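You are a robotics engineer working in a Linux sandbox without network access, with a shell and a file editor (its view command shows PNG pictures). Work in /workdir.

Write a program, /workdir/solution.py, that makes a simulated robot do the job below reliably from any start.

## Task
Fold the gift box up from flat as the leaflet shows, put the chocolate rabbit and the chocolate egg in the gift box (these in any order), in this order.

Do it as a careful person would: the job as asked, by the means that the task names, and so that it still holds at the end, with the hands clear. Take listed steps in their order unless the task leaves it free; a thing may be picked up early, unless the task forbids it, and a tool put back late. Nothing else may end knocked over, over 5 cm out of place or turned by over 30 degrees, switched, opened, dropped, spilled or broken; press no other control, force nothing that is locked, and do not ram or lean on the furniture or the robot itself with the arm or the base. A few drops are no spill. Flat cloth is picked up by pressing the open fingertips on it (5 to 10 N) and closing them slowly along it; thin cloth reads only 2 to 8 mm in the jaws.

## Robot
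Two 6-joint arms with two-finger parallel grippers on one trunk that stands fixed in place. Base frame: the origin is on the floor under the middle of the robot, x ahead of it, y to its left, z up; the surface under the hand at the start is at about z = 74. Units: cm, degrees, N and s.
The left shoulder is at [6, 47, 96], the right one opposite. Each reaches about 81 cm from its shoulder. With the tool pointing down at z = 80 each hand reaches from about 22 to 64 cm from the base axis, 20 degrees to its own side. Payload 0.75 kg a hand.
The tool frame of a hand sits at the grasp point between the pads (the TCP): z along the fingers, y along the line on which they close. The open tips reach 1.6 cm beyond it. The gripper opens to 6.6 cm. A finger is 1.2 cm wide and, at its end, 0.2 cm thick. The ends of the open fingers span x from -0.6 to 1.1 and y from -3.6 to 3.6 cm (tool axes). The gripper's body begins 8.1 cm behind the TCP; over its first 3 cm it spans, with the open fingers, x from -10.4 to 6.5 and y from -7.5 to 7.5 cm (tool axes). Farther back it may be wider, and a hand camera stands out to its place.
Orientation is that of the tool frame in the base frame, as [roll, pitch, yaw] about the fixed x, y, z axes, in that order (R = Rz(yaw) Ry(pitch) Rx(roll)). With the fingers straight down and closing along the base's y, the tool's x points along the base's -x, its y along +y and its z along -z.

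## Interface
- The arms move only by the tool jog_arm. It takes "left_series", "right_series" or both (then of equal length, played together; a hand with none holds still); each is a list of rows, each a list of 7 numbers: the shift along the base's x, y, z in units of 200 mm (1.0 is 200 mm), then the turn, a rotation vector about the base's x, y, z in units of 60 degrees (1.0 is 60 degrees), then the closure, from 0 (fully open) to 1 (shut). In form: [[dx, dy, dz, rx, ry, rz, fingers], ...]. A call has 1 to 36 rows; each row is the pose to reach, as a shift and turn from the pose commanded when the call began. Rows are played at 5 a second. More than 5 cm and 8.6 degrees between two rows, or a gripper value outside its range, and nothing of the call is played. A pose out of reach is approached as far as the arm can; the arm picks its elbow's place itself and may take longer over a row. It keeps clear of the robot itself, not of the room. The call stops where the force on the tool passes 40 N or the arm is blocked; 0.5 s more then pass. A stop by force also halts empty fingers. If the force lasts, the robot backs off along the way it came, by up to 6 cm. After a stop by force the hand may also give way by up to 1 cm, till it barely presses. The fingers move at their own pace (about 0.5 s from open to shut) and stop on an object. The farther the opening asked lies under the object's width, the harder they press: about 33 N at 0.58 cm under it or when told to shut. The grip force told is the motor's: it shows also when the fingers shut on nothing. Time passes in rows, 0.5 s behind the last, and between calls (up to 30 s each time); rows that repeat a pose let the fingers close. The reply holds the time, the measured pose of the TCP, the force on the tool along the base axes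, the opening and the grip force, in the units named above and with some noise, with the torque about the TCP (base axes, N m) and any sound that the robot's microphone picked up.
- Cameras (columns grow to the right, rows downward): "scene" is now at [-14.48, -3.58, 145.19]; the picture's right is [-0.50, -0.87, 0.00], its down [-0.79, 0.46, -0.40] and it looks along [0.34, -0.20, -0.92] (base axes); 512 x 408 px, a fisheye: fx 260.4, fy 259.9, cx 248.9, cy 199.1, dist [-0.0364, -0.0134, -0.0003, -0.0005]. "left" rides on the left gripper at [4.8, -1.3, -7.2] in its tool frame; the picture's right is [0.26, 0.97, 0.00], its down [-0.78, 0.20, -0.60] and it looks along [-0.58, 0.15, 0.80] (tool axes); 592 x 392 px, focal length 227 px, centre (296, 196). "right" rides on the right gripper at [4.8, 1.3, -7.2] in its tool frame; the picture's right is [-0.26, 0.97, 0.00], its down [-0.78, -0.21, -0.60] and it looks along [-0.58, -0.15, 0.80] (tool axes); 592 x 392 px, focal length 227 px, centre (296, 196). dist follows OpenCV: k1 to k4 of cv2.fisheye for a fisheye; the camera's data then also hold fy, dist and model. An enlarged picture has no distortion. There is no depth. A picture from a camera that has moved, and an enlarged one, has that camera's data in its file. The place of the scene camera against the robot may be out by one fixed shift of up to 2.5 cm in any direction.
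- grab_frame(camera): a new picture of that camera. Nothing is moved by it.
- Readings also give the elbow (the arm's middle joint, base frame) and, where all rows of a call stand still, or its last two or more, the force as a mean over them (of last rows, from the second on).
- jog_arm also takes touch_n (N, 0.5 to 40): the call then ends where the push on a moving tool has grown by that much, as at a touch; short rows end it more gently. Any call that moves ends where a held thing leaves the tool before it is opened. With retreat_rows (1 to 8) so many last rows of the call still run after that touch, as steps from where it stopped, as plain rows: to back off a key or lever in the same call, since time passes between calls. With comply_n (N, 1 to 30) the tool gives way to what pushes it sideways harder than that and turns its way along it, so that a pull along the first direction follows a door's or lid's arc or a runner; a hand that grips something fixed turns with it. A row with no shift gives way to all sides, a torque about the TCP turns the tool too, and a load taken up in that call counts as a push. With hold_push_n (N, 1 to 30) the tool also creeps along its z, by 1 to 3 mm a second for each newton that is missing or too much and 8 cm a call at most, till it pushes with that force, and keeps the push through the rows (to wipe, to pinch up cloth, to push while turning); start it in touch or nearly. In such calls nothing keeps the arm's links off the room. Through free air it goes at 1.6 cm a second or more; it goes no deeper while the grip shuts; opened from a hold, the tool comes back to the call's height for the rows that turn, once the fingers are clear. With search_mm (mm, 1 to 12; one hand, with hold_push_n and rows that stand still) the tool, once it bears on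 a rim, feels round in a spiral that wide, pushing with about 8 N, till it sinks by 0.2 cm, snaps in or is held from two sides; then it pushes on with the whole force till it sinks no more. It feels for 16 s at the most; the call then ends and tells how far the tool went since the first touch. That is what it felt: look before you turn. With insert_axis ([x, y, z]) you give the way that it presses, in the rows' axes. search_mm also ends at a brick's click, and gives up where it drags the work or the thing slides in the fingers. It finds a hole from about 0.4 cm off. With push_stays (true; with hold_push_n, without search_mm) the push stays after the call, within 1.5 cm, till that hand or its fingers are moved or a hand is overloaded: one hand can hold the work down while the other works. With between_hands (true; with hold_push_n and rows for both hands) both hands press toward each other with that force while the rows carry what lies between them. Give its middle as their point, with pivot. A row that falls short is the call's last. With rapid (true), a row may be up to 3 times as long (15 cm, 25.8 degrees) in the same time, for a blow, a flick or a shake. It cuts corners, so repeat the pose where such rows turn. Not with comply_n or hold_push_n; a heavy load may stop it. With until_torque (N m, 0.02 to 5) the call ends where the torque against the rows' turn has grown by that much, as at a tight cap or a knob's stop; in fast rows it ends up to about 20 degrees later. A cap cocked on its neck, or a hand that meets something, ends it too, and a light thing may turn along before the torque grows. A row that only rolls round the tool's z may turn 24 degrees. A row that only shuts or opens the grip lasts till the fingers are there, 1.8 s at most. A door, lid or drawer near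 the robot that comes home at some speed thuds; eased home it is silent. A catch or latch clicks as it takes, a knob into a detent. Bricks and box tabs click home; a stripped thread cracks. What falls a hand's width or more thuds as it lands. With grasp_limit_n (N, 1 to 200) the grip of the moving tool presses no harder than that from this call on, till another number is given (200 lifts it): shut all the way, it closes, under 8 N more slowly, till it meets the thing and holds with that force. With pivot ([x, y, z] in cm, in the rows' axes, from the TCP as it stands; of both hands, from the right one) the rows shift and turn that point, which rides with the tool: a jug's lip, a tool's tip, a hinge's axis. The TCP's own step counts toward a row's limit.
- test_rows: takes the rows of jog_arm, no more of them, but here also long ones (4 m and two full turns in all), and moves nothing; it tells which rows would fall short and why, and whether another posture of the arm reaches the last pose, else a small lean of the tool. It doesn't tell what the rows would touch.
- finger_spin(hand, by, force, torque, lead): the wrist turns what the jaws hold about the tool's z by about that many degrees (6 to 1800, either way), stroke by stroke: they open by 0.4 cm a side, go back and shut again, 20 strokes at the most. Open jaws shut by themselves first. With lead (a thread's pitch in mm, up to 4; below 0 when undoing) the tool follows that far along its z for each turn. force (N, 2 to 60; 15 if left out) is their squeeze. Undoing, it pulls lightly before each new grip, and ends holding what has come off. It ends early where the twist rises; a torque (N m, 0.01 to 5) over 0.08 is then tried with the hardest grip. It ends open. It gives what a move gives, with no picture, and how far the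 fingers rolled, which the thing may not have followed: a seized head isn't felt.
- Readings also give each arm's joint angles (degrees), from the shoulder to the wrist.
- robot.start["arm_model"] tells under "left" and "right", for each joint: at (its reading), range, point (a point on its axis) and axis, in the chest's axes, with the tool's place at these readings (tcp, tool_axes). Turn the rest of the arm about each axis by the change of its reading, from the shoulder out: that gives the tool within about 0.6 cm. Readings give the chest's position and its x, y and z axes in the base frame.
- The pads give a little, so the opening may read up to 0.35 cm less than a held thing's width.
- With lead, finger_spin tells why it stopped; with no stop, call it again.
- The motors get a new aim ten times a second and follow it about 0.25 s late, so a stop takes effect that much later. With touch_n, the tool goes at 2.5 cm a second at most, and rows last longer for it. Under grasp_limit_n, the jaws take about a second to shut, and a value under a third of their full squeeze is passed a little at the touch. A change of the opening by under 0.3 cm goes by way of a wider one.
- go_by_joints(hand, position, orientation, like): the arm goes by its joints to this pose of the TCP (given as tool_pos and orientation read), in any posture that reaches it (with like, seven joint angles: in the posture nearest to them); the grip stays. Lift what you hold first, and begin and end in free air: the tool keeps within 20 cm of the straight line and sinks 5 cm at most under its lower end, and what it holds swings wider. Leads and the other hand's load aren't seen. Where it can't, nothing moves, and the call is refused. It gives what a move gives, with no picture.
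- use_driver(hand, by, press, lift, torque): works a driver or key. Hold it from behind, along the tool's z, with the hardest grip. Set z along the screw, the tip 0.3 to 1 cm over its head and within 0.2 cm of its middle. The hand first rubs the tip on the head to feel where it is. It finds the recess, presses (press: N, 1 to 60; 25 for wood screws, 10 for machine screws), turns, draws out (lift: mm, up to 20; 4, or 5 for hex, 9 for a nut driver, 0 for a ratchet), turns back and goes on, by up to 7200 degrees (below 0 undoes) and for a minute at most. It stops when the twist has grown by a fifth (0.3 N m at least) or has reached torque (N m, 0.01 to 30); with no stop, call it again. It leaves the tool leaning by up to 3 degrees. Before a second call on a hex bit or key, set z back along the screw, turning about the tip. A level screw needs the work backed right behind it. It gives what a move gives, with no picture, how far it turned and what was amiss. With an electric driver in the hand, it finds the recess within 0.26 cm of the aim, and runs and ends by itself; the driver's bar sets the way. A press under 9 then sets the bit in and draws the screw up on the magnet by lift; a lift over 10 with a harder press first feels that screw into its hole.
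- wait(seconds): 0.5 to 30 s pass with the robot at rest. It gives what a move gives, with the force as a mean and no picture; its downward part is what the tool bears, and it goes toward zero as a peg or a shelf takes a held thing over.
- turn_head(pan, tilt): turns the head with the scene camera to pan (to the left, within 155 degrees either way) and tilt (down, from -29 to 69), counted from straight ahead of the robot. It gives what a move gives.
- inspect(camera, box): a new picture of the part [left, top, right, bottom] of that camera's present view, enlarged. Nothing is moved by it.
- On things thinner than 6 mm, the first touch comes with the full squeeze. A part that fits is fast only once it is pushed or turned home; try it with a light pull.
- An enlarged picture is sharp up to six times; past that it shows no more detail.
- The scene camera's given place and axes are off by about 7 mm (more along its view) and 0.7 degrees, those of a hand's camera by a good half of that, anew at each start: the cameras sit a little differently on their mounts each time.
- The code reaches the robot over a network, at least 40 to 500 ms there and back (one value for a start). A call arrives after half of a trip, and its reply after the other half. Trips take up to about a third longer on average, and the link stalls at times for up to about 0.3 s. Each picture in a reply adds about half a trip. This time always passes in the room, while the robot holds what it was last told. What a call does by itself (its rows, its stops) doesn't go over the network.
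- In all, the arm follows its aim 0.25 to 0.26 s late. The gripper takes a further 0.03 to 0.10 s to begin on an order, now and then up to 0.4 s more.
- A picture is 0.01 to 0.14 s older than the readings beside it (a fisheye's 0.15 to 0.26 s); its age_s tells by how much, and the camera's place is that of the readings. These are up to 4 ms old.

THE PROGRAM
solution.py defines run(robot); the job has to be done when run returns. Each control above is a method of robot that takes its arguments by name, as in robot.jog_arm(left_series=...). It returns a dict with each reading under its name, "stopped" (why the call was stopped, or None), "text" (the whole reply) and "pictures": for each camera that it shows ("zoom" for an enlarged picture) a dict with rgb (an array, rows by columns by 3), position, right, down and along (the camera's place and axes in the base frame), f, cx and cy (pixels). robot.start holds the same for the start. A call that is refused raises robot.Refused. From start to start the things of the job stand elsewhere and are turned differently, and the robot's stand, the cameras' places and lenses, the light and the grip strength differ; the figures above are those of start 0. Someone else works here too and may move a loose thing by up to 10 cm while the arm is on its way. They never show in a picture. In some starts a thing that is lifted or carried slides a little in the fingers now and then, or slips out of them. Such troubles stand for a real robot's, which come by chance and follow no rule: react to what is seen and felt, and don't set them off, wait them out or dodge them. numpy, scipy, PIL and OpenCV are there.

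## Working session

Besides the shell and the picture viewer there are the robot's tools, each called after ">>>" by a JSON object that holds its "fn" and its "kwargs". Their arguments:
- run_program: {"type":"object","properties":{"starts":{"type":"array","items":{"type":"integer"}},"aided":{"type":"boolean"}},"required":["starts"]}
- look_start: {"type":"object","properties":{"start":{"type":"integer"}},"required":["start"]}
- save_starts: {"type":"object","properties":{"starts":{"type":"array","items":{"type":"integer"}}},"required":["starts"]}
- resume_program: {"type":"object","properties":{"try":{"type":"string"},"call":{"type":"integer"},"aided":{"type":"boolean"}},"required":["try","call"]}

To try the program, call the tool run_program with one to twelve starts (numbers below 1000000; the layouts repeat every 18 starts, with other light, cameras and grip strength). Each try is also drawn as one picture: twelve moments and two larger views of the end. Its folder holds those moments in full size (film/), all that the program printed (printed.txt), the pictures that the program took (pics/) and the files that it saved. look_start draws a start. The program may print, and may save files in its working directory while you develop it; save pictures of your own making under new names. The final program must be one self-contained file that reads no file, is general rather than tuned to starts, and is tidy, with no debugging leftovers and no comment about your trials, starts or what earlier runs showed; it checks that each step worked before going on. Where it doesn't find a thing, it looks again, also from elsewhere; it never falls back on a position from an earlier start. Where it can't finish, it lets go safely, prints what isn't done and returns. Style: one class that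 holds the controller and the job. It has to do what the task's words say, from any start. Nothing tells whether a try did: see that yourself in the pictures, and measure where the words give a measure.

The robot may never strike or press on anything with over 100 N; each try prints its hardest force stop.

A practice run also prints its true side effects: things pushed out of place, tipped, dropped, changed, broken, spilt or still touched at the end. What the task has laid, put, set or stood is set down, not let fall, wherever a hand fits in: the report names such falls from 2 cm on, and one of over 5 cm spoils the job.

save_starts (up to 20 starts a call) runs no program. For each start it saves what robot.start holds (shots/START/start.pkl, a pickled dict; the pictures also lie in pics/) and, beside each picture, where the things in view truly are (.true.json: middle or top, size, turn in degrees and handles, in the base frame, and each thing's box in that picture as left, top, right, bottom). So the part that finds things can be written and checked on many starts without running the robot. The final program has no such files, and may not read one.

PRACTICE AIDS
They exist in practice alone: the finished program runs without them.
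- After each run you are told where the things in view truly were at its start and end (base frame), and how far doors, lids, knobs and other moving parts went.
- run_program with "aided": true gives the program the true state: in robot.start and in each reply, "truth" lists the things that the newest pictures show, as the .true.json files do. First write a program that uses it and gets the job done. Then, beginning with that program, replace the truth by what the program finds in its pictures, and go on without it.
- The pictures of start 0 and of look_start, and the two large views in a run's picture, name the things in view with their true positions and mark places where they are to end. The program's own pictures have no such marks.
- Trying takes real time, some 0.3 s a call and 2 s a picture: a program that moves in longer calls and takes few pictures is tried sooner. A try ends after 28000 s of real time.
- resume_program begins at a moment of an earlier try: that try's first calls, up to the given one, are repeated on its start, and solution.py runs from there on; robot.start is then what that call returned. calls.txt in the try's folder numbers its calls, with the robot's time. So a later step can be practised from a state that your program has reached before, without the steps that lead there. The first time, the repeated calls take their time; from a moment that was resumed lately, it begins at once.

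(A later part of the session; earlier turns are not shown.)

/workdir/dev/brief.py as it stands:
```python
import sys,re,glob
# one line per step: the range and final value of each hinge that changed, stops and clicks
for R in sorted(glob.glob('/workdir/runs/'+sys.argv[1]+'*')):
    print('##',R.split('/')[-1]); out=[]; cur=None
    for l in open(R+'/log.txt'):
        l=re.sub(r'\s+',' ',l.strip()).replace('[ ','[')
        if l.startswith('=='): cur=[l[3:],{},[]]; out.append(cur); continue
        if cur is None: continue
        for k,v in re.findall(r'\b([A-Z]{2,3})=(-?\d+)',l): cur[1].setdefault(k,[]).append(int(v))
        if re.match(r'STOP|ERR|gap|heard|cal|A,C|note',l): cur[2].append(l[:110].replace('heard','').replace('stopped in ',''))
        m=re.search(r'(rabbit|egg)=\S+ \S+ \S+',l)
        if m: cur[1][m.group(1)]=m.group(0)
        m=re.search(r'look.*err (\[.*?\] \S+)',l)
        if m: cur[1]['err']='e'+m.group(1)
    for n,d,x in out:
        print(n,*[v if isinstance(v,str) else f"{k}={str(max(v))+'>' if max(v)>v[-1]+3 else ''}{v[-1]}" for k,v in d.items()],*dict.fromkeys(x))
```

>>> {"fn": "run_program", "kwargs": {"starts": [3,8], "aided": true}}

```text
start 3: the program ran to its end; ended at 728 s after 389 calls; force stops 0; side effects: none; picture: runs/071_start3/film.png
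truly, at the start (base frame, cm): gift box middle [45.9, 3.8, 74.1], turned -70.0 degrees; chocolate rabbit middle [54.0, 38.2, 77.9], turned -67.0 degrees; gift box inside top [46.2, 3.9, 74.3], turned -70.0 degrees; chocolate egg middle [36.2, -21.5, 75.5], turned -137.0 degrees; gift box left inner wall middle [39.9, 19.9, 74.1], turned to 0.0 degrees (shut 90.0, open 0.0); gift box left wall top middle [40.9, 17.4, 74.1], turned to 0.0 degrees (shut 90.0, open 0.0); gift box left outer wall middle [41.8, 14.8, 74.1], turned to 0.0 degrees (shut 90.0, open 0.0); gift box left front ear middle [33.9, 11.8, 74.1], turned to 0.0 degrees (shut 90.0, open 0.0); gift box left back ear middle [49.7, 17.7, 74.1], turned to 0.0 degrees (shut 90.0, open 0.0); gift box front wall middle [37.8, 0.8, 74.1], turned to 0.0 degrees (shut 90.0, open 0.0); gift box right front ear middle [42.0, -10.1, 74.1], turned to 0.0 degrees (shut 90.0, open 0.0); gift box back wall middle [53.9, 6.8, 74.1], turned to 0.0 degrees (shut 90.0, open 0.0); gift box right outer wall middle [49.9, -7.2, 74.1], turned to 0.0 degrees (shut 90.0, open 0.0); gift box right wall top middle [50.9, -9.8, 74.1], turned to 0.0 degrees (shut 90.0, open 0.0); gift box right inner wall middle [51.8, -12.3, 74.1], turned to 0.0 degrees (shut 90.0, open 0.0)
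truly, at the end (base frame, cm): gift box middle [34.3, 8.8, 74.1], turned -85.0 degrees; chocolate rabbit middle [54.0, 38.2, 77.9], turned -67.0 degrees; gift box inside top [34.7, 8.8, 74.3], turned -85.0 degrees; chocolate egg middle [36.2, -21.5, 75.5], turned -137.0 degrees; gift box left inner wall middle [33.1, 21.5, 80.2], turned to 33.2 degrees (shut 90.0, open 0.0); gift box left wall top middle [33.0, 21.8, 77.6], turned to 27.4 degrees (shut 90.0, open 0.0); gift box left back ear middle [37.4, 18.2, 76.9], turned to 88.1 degrees (shut 90.0, open 0.0); gift box left outer wall middle [33.2, 19.9, 75.7], turned to 40.6 degrees (shut 90.0, open 0.0); gift box right inner wall middle [35.6, -5.4, 77.9], turned to 79.4 degrees (shut 90.0, open 0.0); gift box left front ear middle [29.6, 17.3, 76.8], turned to 90.0 degrees (shut 90.0, open 0.0); gift box right wall top middle [35.6, -5.5, 75.5], turned to 5.5 degrees (shut 90.0, open 0.0); gift box right outer wall middle [35.4, -2.9, 74.8], turned to 14.6 degrees (shut 90.0, open 0.0); gift box back wall middle [40.9, 9.4, 76.5], turned to 78.5 degrees (shut 90.0, open 0.0); gift box right front ear middle [31.3, -0.7, 76.8], turned to 86.4 degrees (shut 90.0, open 0.0); gift box right back ear middle [39.1, 0.3, 76.9], turned to 92.5 degrees (shut 90.0, open 0.0); gift box front wall middle [27.8, 8.1, 76.5], turned to 80.6 degrees (shut 90.0, open 0.0)
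truly, parts that move: gift box left inner wall turns from 90 (shut) to 0 (open) degrees: 0 at the start, 0 to 67.4 on the way, 33.2 at the end; gift box left wall top turns from 90 (shut) to 0 (open) degrees: 0 at the start, -0.5 to 132.8 on the way, 27.4 at the end; gift box left outer wall turns from 90 (shut) to 0 (open) degrees: 0 at the start, -0.1 to 86.3 on the way, 40.6 at the end; gift box left front ear turns from 90 (shut) to 0 (open) degrees: 0 at the start, -3.7 to 164.9 on the way, 90 at the end; gift box left back ear turns from 90 (shut) to 0 (open) degrees: 0 at the start, -0.2 to 161.4 on the way, 88.1 at the end; gift box front wall turns from 90 (shut) to 0 (open) degrees: 0 at the start, 0 to 136.2 on the way, 80.6 at the end; gift box right front ear turns from 90 (shut) to 0 (open) degrees: 0 at the start, -3.7 to 158.2 on the way, 86.4 at the end; gift box back wall turns from 90 (shut) to 0 (open) degrees: 0 at the start, 0 to 132.9 on the way, 78.5 at the end

start 8: the program ran to its end; ended at 679 s after 390 calls; force stops 0; side effects: none; picture: runs/071_start8/film.png
truly, at the start (base frame, cm): gift box middle [36.4, -4.1, 74.1], turned 53.0 degrees; chocolate rabbit middle [59.9, 17.3, 77.9], turned -30.0 degrees; gift box inside top [36.1, -3.9, 74.3], turned 53.0 degrees; chocolate egg middle [49.3, -38.0, 75.5], turned -99.0 degrees; boxwood ball middle [39.5, 83.0, 78.6], turned -90.0 degrees; boxwood ball middle [44.7, 83.0, 78.6], turned -90.0 degrees; wooden egg middle [30.3, 80.0, 76.4], turned -90.0 degrees; boxwood ball middle [49.9, 83.0, 78.6], turned -90.0 degrees; gift box left front ear middle [36.1, -18.5, 74.1], turned to 0.0 degrees (shut 90.0, open 0.0); wooden carrot middle [39.5, 89.0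, 78.5], turned -90.0 degrees; wooden egg middle [30.3, 87.0, 76.4], turned -90.0 degrees; gift box left outer wall middle [29.3, -13.5, 74.1], turned to 0.0 degrees (shut 90.0, open 0.0); wooden carrot middle [44.7, 89.0, 78.5], turned -90.0 degrees; gift box left wall top middle [27.7, -15.7, 74.1], turned to 0.0 degrees (shut 90.0, open 0.0); boxwood ball middle [55.1, 83.0, 78.6], turned -90.0 degrees; gift box left inner wall middle [26.1, -17.8, 74.1], turned to 0.0 degrees (shut 90.0, open 0.0)
truly, at the end (base frame, cm): gift box middle [35.0, 9.1, 74.1], turned 93.0 degrees; chocolate rabbit middle [59.9, 17.3, 77.9], turned -30.0 degrees; gift box inside top [34.6, 9.1, 74.3], turned 93.0 degrees; chocolate egg middle [49.3, -38.0, 75.5], turned -99.0 degrees; gift box right inner wall middle [34.3, 21.7, 79.9], turned to 36.7 degrees (shut 90.0, open 0.0); gift box right wall top middle [34.3, 22.4, 77.4], turned to 36.5 degrees (shut 90.0, open 0.0); gift box right front ear middle [38.4, 18.4, 76.9], turned to 88.1 degrees (shut 90.0, open 0.0); gift box right outer wall middle [34.4, 20.4, 75.6], turned to 37.0 degrees (shut 90.0, open 0.0); gift box right back ear middle [30.7, 18.0, 76.8], turned to 88.7 degrees (shut 90.0, open 0.0); gift box left inner wall middle [35.7, -4.4, 78.3], turned to 3.0 degrees (shut 90.0, open 0.0); gift box left wall top middle [35.7, -4.8, 75.6], turned to 82.9 degrees (shut 90.0, open 0.0); gift box left outer wall middle [35.6, -2.5, 74.7], turned to 13.3 degrees (shut 90.0, open 0.0); gift box front wall middle [41.5, 9.5, 76.5], turned to 80.1 degrees (shut 90.0, open 0.0); gift box left front ear middle [39.3, 0.4, 76.9], turned to 89.9 degrees (shut 90.0, open 0.0); gift box left back ear middle [31.7, -0.2,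 76.8], turned to 87.2 degrees (shut 90.0, open 0.0); gift box back wall middle [28.5, 8.8, 76.5], turned to 82.0 degrees (shut 90.0, open 0.0)
truly, parts that move: gift box left front ear turns from 90 (shut) to 0 (open) degrees: 0 at the start, -1.8 to 165.7 on the way, 89.9 at the end; gift box left outer wall turns from 90 (shut) to 0 (open) degrees: 0 at the start, -0.1 to 39.8 on the way, 13.3 at the end; gift box left wall top turns from 90 (shut) to 0 (open) degrees: 0 at the start, 0 to 143.9 on the way, 82.9 at the end; gift box left inner wall turns from 90 (shut) to 0 (open) degrees: 0 at the start, 0 to 17.2 on the way, 3 at the end; gift box front wall turns from 90 (shut) to 0 (open) degrees: 0 at the start, 0 to 135.1 on the way, 80.1 at the end; gift box right back ear turns from 90 (shut) to 0 (open) degrees: 0 at the start, -8.4 to 163.2 on the way, 88.7 at the end; gift box left back ear turns from 90 (shut) to 0 (open) degrees: 0 at the start, -8.4 to 160.7 on the way, 87.2 at the end; gift box right inner wall turns from 90 (shut) to 0 (open) degrees: 0 at the start, 0 to 70.4 on the way, 36.7 at the end
```

```bash
cd /workdir; python3 dev/brief.py 071 | sed 's/array//;s/np.float64//' | cut -c1-200
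```

```text
## 071_start3
survey() #0 egg=[36.2, -21.5, 75.5]-137,0 e[0.7 0.9] 1.3
calibrate() #8 e[-0.2 0.2] 1.3 cal [-6.2 -1.6 6.2] [2.1 1.5 2.6] [0.4 0.6 -3.3] cal [-2.5 2. 3.8] [-2.1 -1.5 -5.7] [1. -0.1 -0.6] A,C = 34.5
drag(([34.3, 4. , 74. ]), (-1.066509603659962)) #27 e[-0.1 0. ] 1.2
drag(([34.3, 4. , 74. ]), (-0.2098616068539826)) #37 e[-0.2 0.1] 1.5
crease(1,) #47 BW=5>1 FW=19>8 ROW=2 e[-0.1 0.1] 1.2
drag(([36.6, 4. , 74. ]), (-0.062451975876482185)) #68 ROW=0 e[-0.2 0.1] 1.0
crease(-1,) #78 BW=31>9 FW=24>13 LOW=2 ROW=2 e[-0.2 0.1] 0.8
raise_wall(-1,) #99 FW=135>81 e[-0.2 0.1] 1.5 gap -0.3
drag(([34.3, 4. , 74. ]), (-0.025420713440420673)) #121 ROW=0 LOW=0 e[-0.2 0. ] 0.6
raise_wall(1,) #131 BW=131>79 e[-0.1 0.1] 1.2
fold_ears(1, (1, -1)) #153 LBE=160>72 BW=76>65 LFE=165>91 FW=76 e[-0.2 0. ] 1.2
fold_ears(-1, (-1, 1)) #180 BW=76>63 RBE=168>74 FW=82>73 RFE=158>87 e[-0.2 0. ] 1.1
right_walls(-1,) #207 FW=92>81 BW=79 RBE=110>94 RFE=104>87 e[-0.1 0.1] 1.1
curl_flap(1,) #227 LIW=35>16 LWT=128>78 LOW=8>0 LBE=90
lift_end(1,) #250 LIW=12 LOW=39>17 LWT=68
brace_walls(-1, False) #256 BW=84 RFE=89 FW=83
roll_end(1,) #267 LOW=53 RBE=123 RFE=116 ROW=12>3 BW=91 FW=89 LIW=67 LWT=67>37
latch(1,) #279 LOW=86>45 LWT=55>27 RFE=119>88 ROW=5>1 BW=92>79 LBE=88 LFE=89 LIW=33 RBE=126>94 FW=90>81 e[-0.2 0.1] 1.2 STOP row 5 (left hand): the held thing left the tool; the commanded pose is now 
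curl_flap(-1,) #309 RIW=148>89 RWT=22>9 ROW=9>0
lift_end(-1,) #332 RWT=7 RIW=75 ROW=42>18
brace_walls(1, True) #338 FW=91 LFE=87 LOW=42
roll_end(-1,) #347 FW=81 LFE=90
latch(-1,) #359 ROW=14 RIW=90>80 RWT=14>4 e[-0.3 -0. ] 1.5
## 071_start8
survey() #0 egg=[49.3, -38.0, 75.5]-99,0 e[-1.7 0.8] 0.1
calibrate() #8 e[0. -0.1] 0.1 cal [-3.2 -5. 5. ] [-0.8 1.8 -3.9] [-0.5 -0.4 2.6] cal [-7. 0.3 2.5] [0.8 -1.8 -3. ] [0.4 -0.6 0.3] A,C = 34.5
drag(([34.3, 4. , 74. ]), (1.8441556478220251)) #27 e[0. -0.] -0.4
drag(([34.3, 4. , 74. ]), (0.3688888526223281)) #37 e[0. -0.1] 0.3
crease(1,) #47 BW=34>9 FW=5>1 LOW=2 ROW=2 e[0. -0.] 0.5
drag(([36.6, 4. , 74. ]), (0.1235420954087473)) #68 LOW=0 ROW=0 e[0. -0.] -0.4
crease(-1,) #78 BW=22>13 FW=32>9 LOW=2 ROW=2 e[-0. -0.1] -0.3
raise_wall(-1,) #99 BW=136>82 LBE=-1 RBE=-1 e[0. -0.1] 0.1
drag(([34.3, 4. , 74. ]), (-0.05462938291056603)) #121 ROW=0 LOW=0 e[-0. -0.] -0.4
raise_wall(1,) #131 FW=135>80 e[0. -0.] 0.4
fold_ears(1, (1, -1)) #153 RFE=163>71 FW=73 RBE=163>90 BW=90>74 e[-0. -0.] 0.3
fold_ears(-1, (-1, 1)) #180 LFE=165>72 FW=75 LBE=160>88 BW=85>74 e[0.1 -0. ] 0.3
right_walls(-1,) #207 BW=88>82 FW=86>79 LBE=104>88 LFE=105>91 e[0. -0.] 0.2
curl_flap(1,) #227 RIW=43>20 RWT=129>79 ROW=7>2 RFE=96>90 RBE=96>90
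lift_end(1,) #250 RIW=14 ROW=42>19 RWT=81>68
brace_walls(-1, False) #256 FW=84 LBE=91 LFE=93 BW=85
roll_end(1,) #267 ROW=76 BW=87 FW=87 LBE=104>100 LFE=103 LOW=12>5 RIW=70 RWT=66>14
latch(1,) #279 ROW=84>46 RWT=38>29 LBE=115>88 LFE=117>91 LOW=1 RIW=37 RBE=89 RFE=88 BW=91>82 FW=89>80 e[0. -0.1] -0.2 STOP row 1 (left hand): the held thing left the tool; the commanded pose is now th
curl_flap(-1,) #310 LIW=17>6 LWT=141>85 LOW=8>0 LBE=88
lift_end(-1,) #333 LIW=9>5 LWT=80>73 LOW=40>18
brace_walls(1, True) #339 ROW=36 RWT=36
roll_end(-1,) #348
latch(-1,) #360 LOW=13 LWT=90>83 LIW=2 e[0. -0.] 0.2
```

```bash
cd /workdir; ls; ls dev
```

```text
dev
m.png
m0.png
m1.png
pics
runs
shots
solution.py
start0
brief.py
c1.py
e1.py
e10.py
e2.py
e3.py
e4.py
e5.py
e6.py
e7.py
e8.py
e9.py
ed.py
id.py
id2.py
lg.sh
lib.py
mk.sh
mont.py
p1_head.py
p3_motion.py
p4_fold.py
shots.py
show.sh
sk.py
sk_064.py
top.py
vis.py
wrap.py
```

```bash
cd /workdir/dev; cat p1_head.py
```

```text
"""Folds a roll-end gift box from its flat blank and puts a chocolate egg and rabbit into it.

Lengths are in cm, angles in degrees, forces in N. A hand is named by its side k: +1 left, -1 right.
The box frame lies in the middle of the box's floor, z counted from the table. Each hand sees it
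in its own coordinates: y points to the end that this hand folds and x to the long wall that it
folds (the left hand takes the back wall), so one description of a move serves both hands.
A hand's attitude is (lean toward x, lean toward y, spin); at spin 0 the jaws close along y.
"""
import re
from types import SimpleNamespace

import cv2
import numpy as np
from scipy import ndimage
from scipy.optimize import least_squares
from scipy.spatial.transform import Rotation

LEFT, RIGHT = 1, -1
SIDES = (LEFT, RIGHT)
NAMES = {LEFT: "left", RIGHT: "right"}
X, Y, Z = np.eye(3)
DOWN = np.diag([-1.0, 1.0, -1.0])
TABLE = 74.0
DECK = 17.3  # the hands must stay ahead of the robot's own deck
OPEN = 6.6

# The arms: driven joints, their friction band (deg), stiffness (N m / deg) and give under gravity.
JOINTS = [0, 1, 3, 4, 5, 6]
BAND = np.array([0.2, 1.2, 0.46, 0.15, 0.15, 0.15])
STIFFNESS = np.array([3.0, 3.5, 5.2, 1.0, 1.3, 0.7])
SAG = np.array([0.0, 3.24, 0.72, 8.0, 3.7, 0.0])
AT_REST = np.array([0.0, 0.35, 0.0, 0.0, 0.0, 0.0])
TIP = (0.25, 0.0, 1.6)  # the point between the fingertips, in tool axes
CORNERS = np.array([[0.85, -3.33, 1.6], [0.85, 3.33, 1.6]])  # of the open fingertips, nearest to the camera

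# The blank.
CARD = 0.3
HALF_WIDTH, HALF_LENGTH, WALL = 6.15, 9.3, 4.85
TOP_HINGE, FLAP_EDGE = 14.15, 19.35
DOTS = np.array([[(1.5 - j) * 2.715 + 0.33 * (-1) ** i, (2.5 - i) * 2.67, CARD]
                 for i in range(6) for j in range(4)])
PINK_DOTS = np.array([(i + j) % 3 == 1 for i in range(6) for j in range(4)])

# The box is folded here, where both hands reach all of it.
WORK_X, WORK_Y = 36.5, 4.0
UPRIGHT, RESTING, HOLDING = (0, 0, 0), (0, 22, 0), (0, 22, 90)


def sin(angle):
    return np.sin(np.radians(angle))


def cos(angle):
    return np.cos(np.radians(angle))


def turn(vector):
    """The rotation matrix of a rotation vector in degrees."""
    return Rotation.from_rotvec(np.radians(vector)).as_matrix()


def turn_of(matrix):
    return np.degrees(Rotation.from_matrix(matrix).as_rotvec())


def oriented(tilt, spin):
    """A tool that points down, spun about the vertical and then tilted."""
    return turn(tilt) @ turn(Z * spin) @ DOWN


def tilt_and_spin(axes):
    hinge = np.cross(-Z, axes[:, 2])
    size = np.linalg.norm(hinge)
    tilt = hinge / max(size, 1e-9) * np.degrees(np.arctan2(size, -axes[2, 2]))
    return tilt, turn_of(turn(-tilt) @ axes @ DOWN)[2]


# ---------------------------------------------------------------- the arms

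def forward(arm, q):
    """The TCP, the tool's axes and the Jacobian (per degree) at the joint angles q."""
    axes, shift, hinges, points = np.eye(3), np.zeros(3), [], []
    for axis, point, angle in zip(arm.axis, arm.point, q - arm.at):
        hinges.append(axes @ axis)
        points.append(axes @ point + shift)
        step = turn(axis * angle)
        shift = axes @ (point - step @ point) + shift
        axes = axes @ step
    tcp = axes @ arm.tcp + shift
    hinges = np.array(hinges)
    sweep = np.radians(np.cross(hinges, tcp - np.array(points)))
    return tcp, axes @ arm.axes, np.vstack([sweep.T, hinges.T])


def inverse(arm, tcp, axes, q):
    """The joint angles near q for a pose, and whether the arm can take it."""
    q = np.array(q, float)
    for _ in range(40):
        now, now_axes, jacobian = forward(arm, q)
        miss = np.r_[tcp - now, turn_of(axes @ now_axes.T)]
        if np.abs(miss).max() < 1e-3:
            return q, bool(np.all((q > arm.range[:, 0] + 1) & (q < arm.range[:, 1] - 1)))
        step = np.linalg.solve(jacobian.T @ jacobian + 1e-5 * np.eye(6), jacobian.T @ miss)
        q += step * min(1, 20 / np.abs(step).max())
    return q, False


def sag(arm, q):
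    """How far each joint gives under the arm's weight."""
    _, axes, jacobian = forward(arm, q)
    lever = np.cross(jacobian[3:].T, 0.014 * axes[:, 0] - 0.155 * axes[:, 2])[:, 2]
    return (0.573 * jacobian[2] + lever) * SAG


def hand_shape(opening):
    """Points on the rail, motor, camera, wrist and fingers of a hand, in tool axes."""
    parts = [(-2.6, 2.6, -7.6, 7.6, -11.5, -7.0), (-10.6, -2.6, -2.3, 2.3, -13.0, -8.0),
             (2.6, 6.5, -2.6, 2.6, -8.8, -5.8), (-2.8, 2.8, -3.0, 3.0, -22.0, -11.0)]
    half = opening / 2
    for back, front, wide, thick in ((-7.0, -3.0, 1.7, 2.8), (-3.0, -0.7, 1.3, 1.9), (-0.7, 1.6, 0.9, 0.8)):
        parts += [(-wide, wide, half, half + thick, back, front), (-wide, wide, -half - thick, -half, back, front)]
    grids = [np.meshgrid(*[np.linspace(low, high, int((high - low) / 2.5) + 2)
                           for low, high in np.reshape(part, (3, 2))]) for part in parts]
    return np.vstack([np.stack(grid, -1).reshape(-1, 3) for grid in grids])


# ---------------------------------------------------------------- the cameras

def camera_axes(picture):
    return np.array([picture["right"], picture["down"], picture["along"]])


def project(picture, points):
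    """The pixels at which a picture shows points of the base frame."""
    x, y, z = np.moveaxis((np.asarray(points, float) - picture["position"]) @ camera_axes(picture).T, -1, 0)
    if picture.get("model") == "fisheye":
        radius = np.hypot(x, y) + 1e-9
        angle = np.arctan2(radius, z)
        scale = angle * np.polyval([*picture["dist"][::-1], 1], angle ** 2) / radius
    else:
        scale = 1 / np.maximum(z, 0.1)
    return np.stack([picture["cx"] + picture["f"] * scale * x,
                     picture["cy"] + picture.get("fy", picture["f"]) * scale * y], -1) - 0.5


def on_level(picture, pixels, height):
    """Where the rays through pixels of an undistorted picture meet a level above the table."""
    flat = (np.asarray(pixels, float) + 0.5 - [picture["cx"], picture["cy"]]) / picture["f"]
    rays = np.concatenate([flat, np.ones_like(flat[..., :1])], -1) @ camera_axes(picture)
    length = (TABLE + height - picture["position"][2]) / np.minimum(rays[..., 2], -1e-3)
    return picture["position"] + rays * length[..., None]


def sample(picture, layer, points):
    """The values of a layer of a picture at points of the base frame; NaN outside of it."""
    u, v = np.moveaxis(project(picture, points), -1, 0)
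    return ndimage.map_coordinates(layer.astype(np.float32), [v, u], order=1, cval=np.nan)


def colours(picture, blur=0.8):
    return cv2.GaussianBlur(picture["rgb"].astype(np.float32), (0, 0), blur).transpose(2, 0, 1) + 1


def card_mask(picture):
    red, green, blue = colours(picture)
    return (blue < 0.66 * green) & (red > 0.9 * green) & (red < 1.75 * green) & (green > 22)


def dot_blobs(picture):
    """The pixels of the round holes in the card's colour, and which of them are pink."""
    labels, _ = ndimage.label(~card_mask(picture))
    rim = np.r_[labels[0], labels[-1], labels[:, 0], labels[:, -1]]
    pixels, pink = [], []
    for label, (rows, columns) in ndimage.value_indices(labels, ignore_value=0).items():
        if not 12 < len(rows) < 3000 or label in rim:
            continue
        blob = np.c_[columns, rows]
        small, large = np.sqrt(np.linalg.eigvalsh(np.cov(on_level(picture, blob, CARD)[:, :2].T)).clip(0))
        if small > 0.16 and large < min(0.46, 1.8 * small):
            red, green, _ = np.median(picture["rgb"][rows, columns], 0)
            pixels.append(blob.mean(0))
            pink.append(red > 1.38 * green)
    return np.reshape(pixels, (-1, 2)), np.array(pink, bool)


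def find_dots(picture):
    """The pixels of the dots on the box's floor and their places in the box frame, or None."""
    pixels, pink = dot_blobs(picture)
    if len(pixels) < 7:
        return None
    seen = on_level(picture, pixels, CARD) @ [1, 1j, 0]
    best, placed = 0, None
    for yaw in np.radians(np.arange(-90, 90, 3)):
        pattern = DOTS @ [1, 1j, 0] * np.exp(1j * yaw)
        middles = (seen[:, None] - pattern)[pink[:, None] == PINK_DOTS]
        apart = np.abs(middles[:, None] - middles)
        votes = np.clip(1 - (apart / 0.8) ** 2, 0, 1).sum(1)
        if votes.max() > best:
            best, placed = votes.max(), pattern + middles[apart[votes.argmax()] < 0.55].mean()
    misses = np.abs(seen[:, None] - placed)
    good = misses.min(1) < 0.8
    if best < 5.5 or good.sum() < max(7, 0.6 * len(seen)):
        return None
    return pixels[good], DOTS[misses.argmin(1)[good]]


def floor_pose(picture, pixels, dots):
    """The middle and yaw of the box's floor, and how much too large the picture shows it."""
    seen, pattern = on_level(picture, pixels, CARD) @ [1, 1j, 0], dots @ [1, 1j, 0]
    weights = np.ones(len(seen))
    for _ in range(4):
        factor, middle = np.linalg.lstsq(np.c_[pattern, np.ones(len(seen))] * weights[:, None],
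                                         seen * weights, rcond=None)[0]
        weights = 1 / np.maximum(np.abs(factor * pattern + middle - seen), 0.05)
    return np.array([middle.real, middle.imag, TABLE]), np.degrees(np.angle(factor)), abs(factor)


def moved_camera(picture, shift, rotation=(0, 0, 0)):
    right, down, along = camera_axes(picture) @ turn(rotation).T
    return dict(picture, position=picture["position"] + shift, right=right, down=down, along=along)


def mount_error(pictures, tcp, axes):
    """How far a hand's camera is from its given place, in tool axes, by where it shows the open fingertips."""
    picture, light = pictures[0], np.max([colours(each, 0.6).max(0) for each in pictures], 0)
    pixels = []
    for corner in CORNERS:
        near, beyond = project(picture, tcp + [corner, corner + [0.5, -0.12 * corner[1], 0.8]] @ axes.T)
        u, v = near.astype(int) - 35
        window = cv2.resize(light[v:v + 70, u:u + 70], None, fx=4, fy=4).clip(0, 255).astype(np.uint8)
        labels, _ = ndimage.label(cv2.threshold(window, 0, 1, cv2.THRESH_BINARY_INV + cv2.THRESH_OTSU)[1])
        finger = np.argwhere(labels == np.bincount(labels[labels > 0]).argmax())[:, ::-1]
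        pixels.append((finger[(finger @ (beyond - near)).argmax()] + 0.5) / 4 - 0.5 + [u, v])
    fit = least_squares(lambda x: (project(moved_camera(picture, axes @ x), tcp + CORNERS @ axes.T) - pixels).ravel(),
                        np.zeros(3))
    return fit.x if np.abs(fit.fun).max() < 2.5 and np.linalg.norm(fit.x) < 2 else None


def find_leaflet(picture):
    """The middle and yaw of the leaflet's foot: a long straight step from blue mat to white board."""
    red, green, blue = colours(picture)
    blueness, card = np.log(blue / red), card_mask(picture)
    depth, width = np.arange(36, 76, 0.25), np.arange(-50, 50, 0.5)
    best, found = 0, None
    for yaw in np.arange(-30, 31, 1.0):
        grid = np.stack(np.broadcast_arrays(depth[:, None], width, TABLE), -1) @ turn(Z * yaw).T
        tone, light, yellow = (sample(picture, layer, grid) for layer in (blueness, green, card))
        near, far = slice(0, -5), slice(5, None)
        step = np.clip(np.nan_to_num(tone[near] - tone[far]) - 0.1, 0, 0.2) / 0.2
        step *= (light[far] > 0.8 * light[near]) & (yellow[near] < 0.5) & (yellow[far] < 0.5)
        score = ndimage.uniform_filter(step, (4, 84), mode="constant")
        if score.max() > best:
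            row, column = np.unravel_index(score.argmax(), score.shape)
            best, found = score.max(), (grid[row + 2, column], yaw)
    return found if best > 0.35 else None
```

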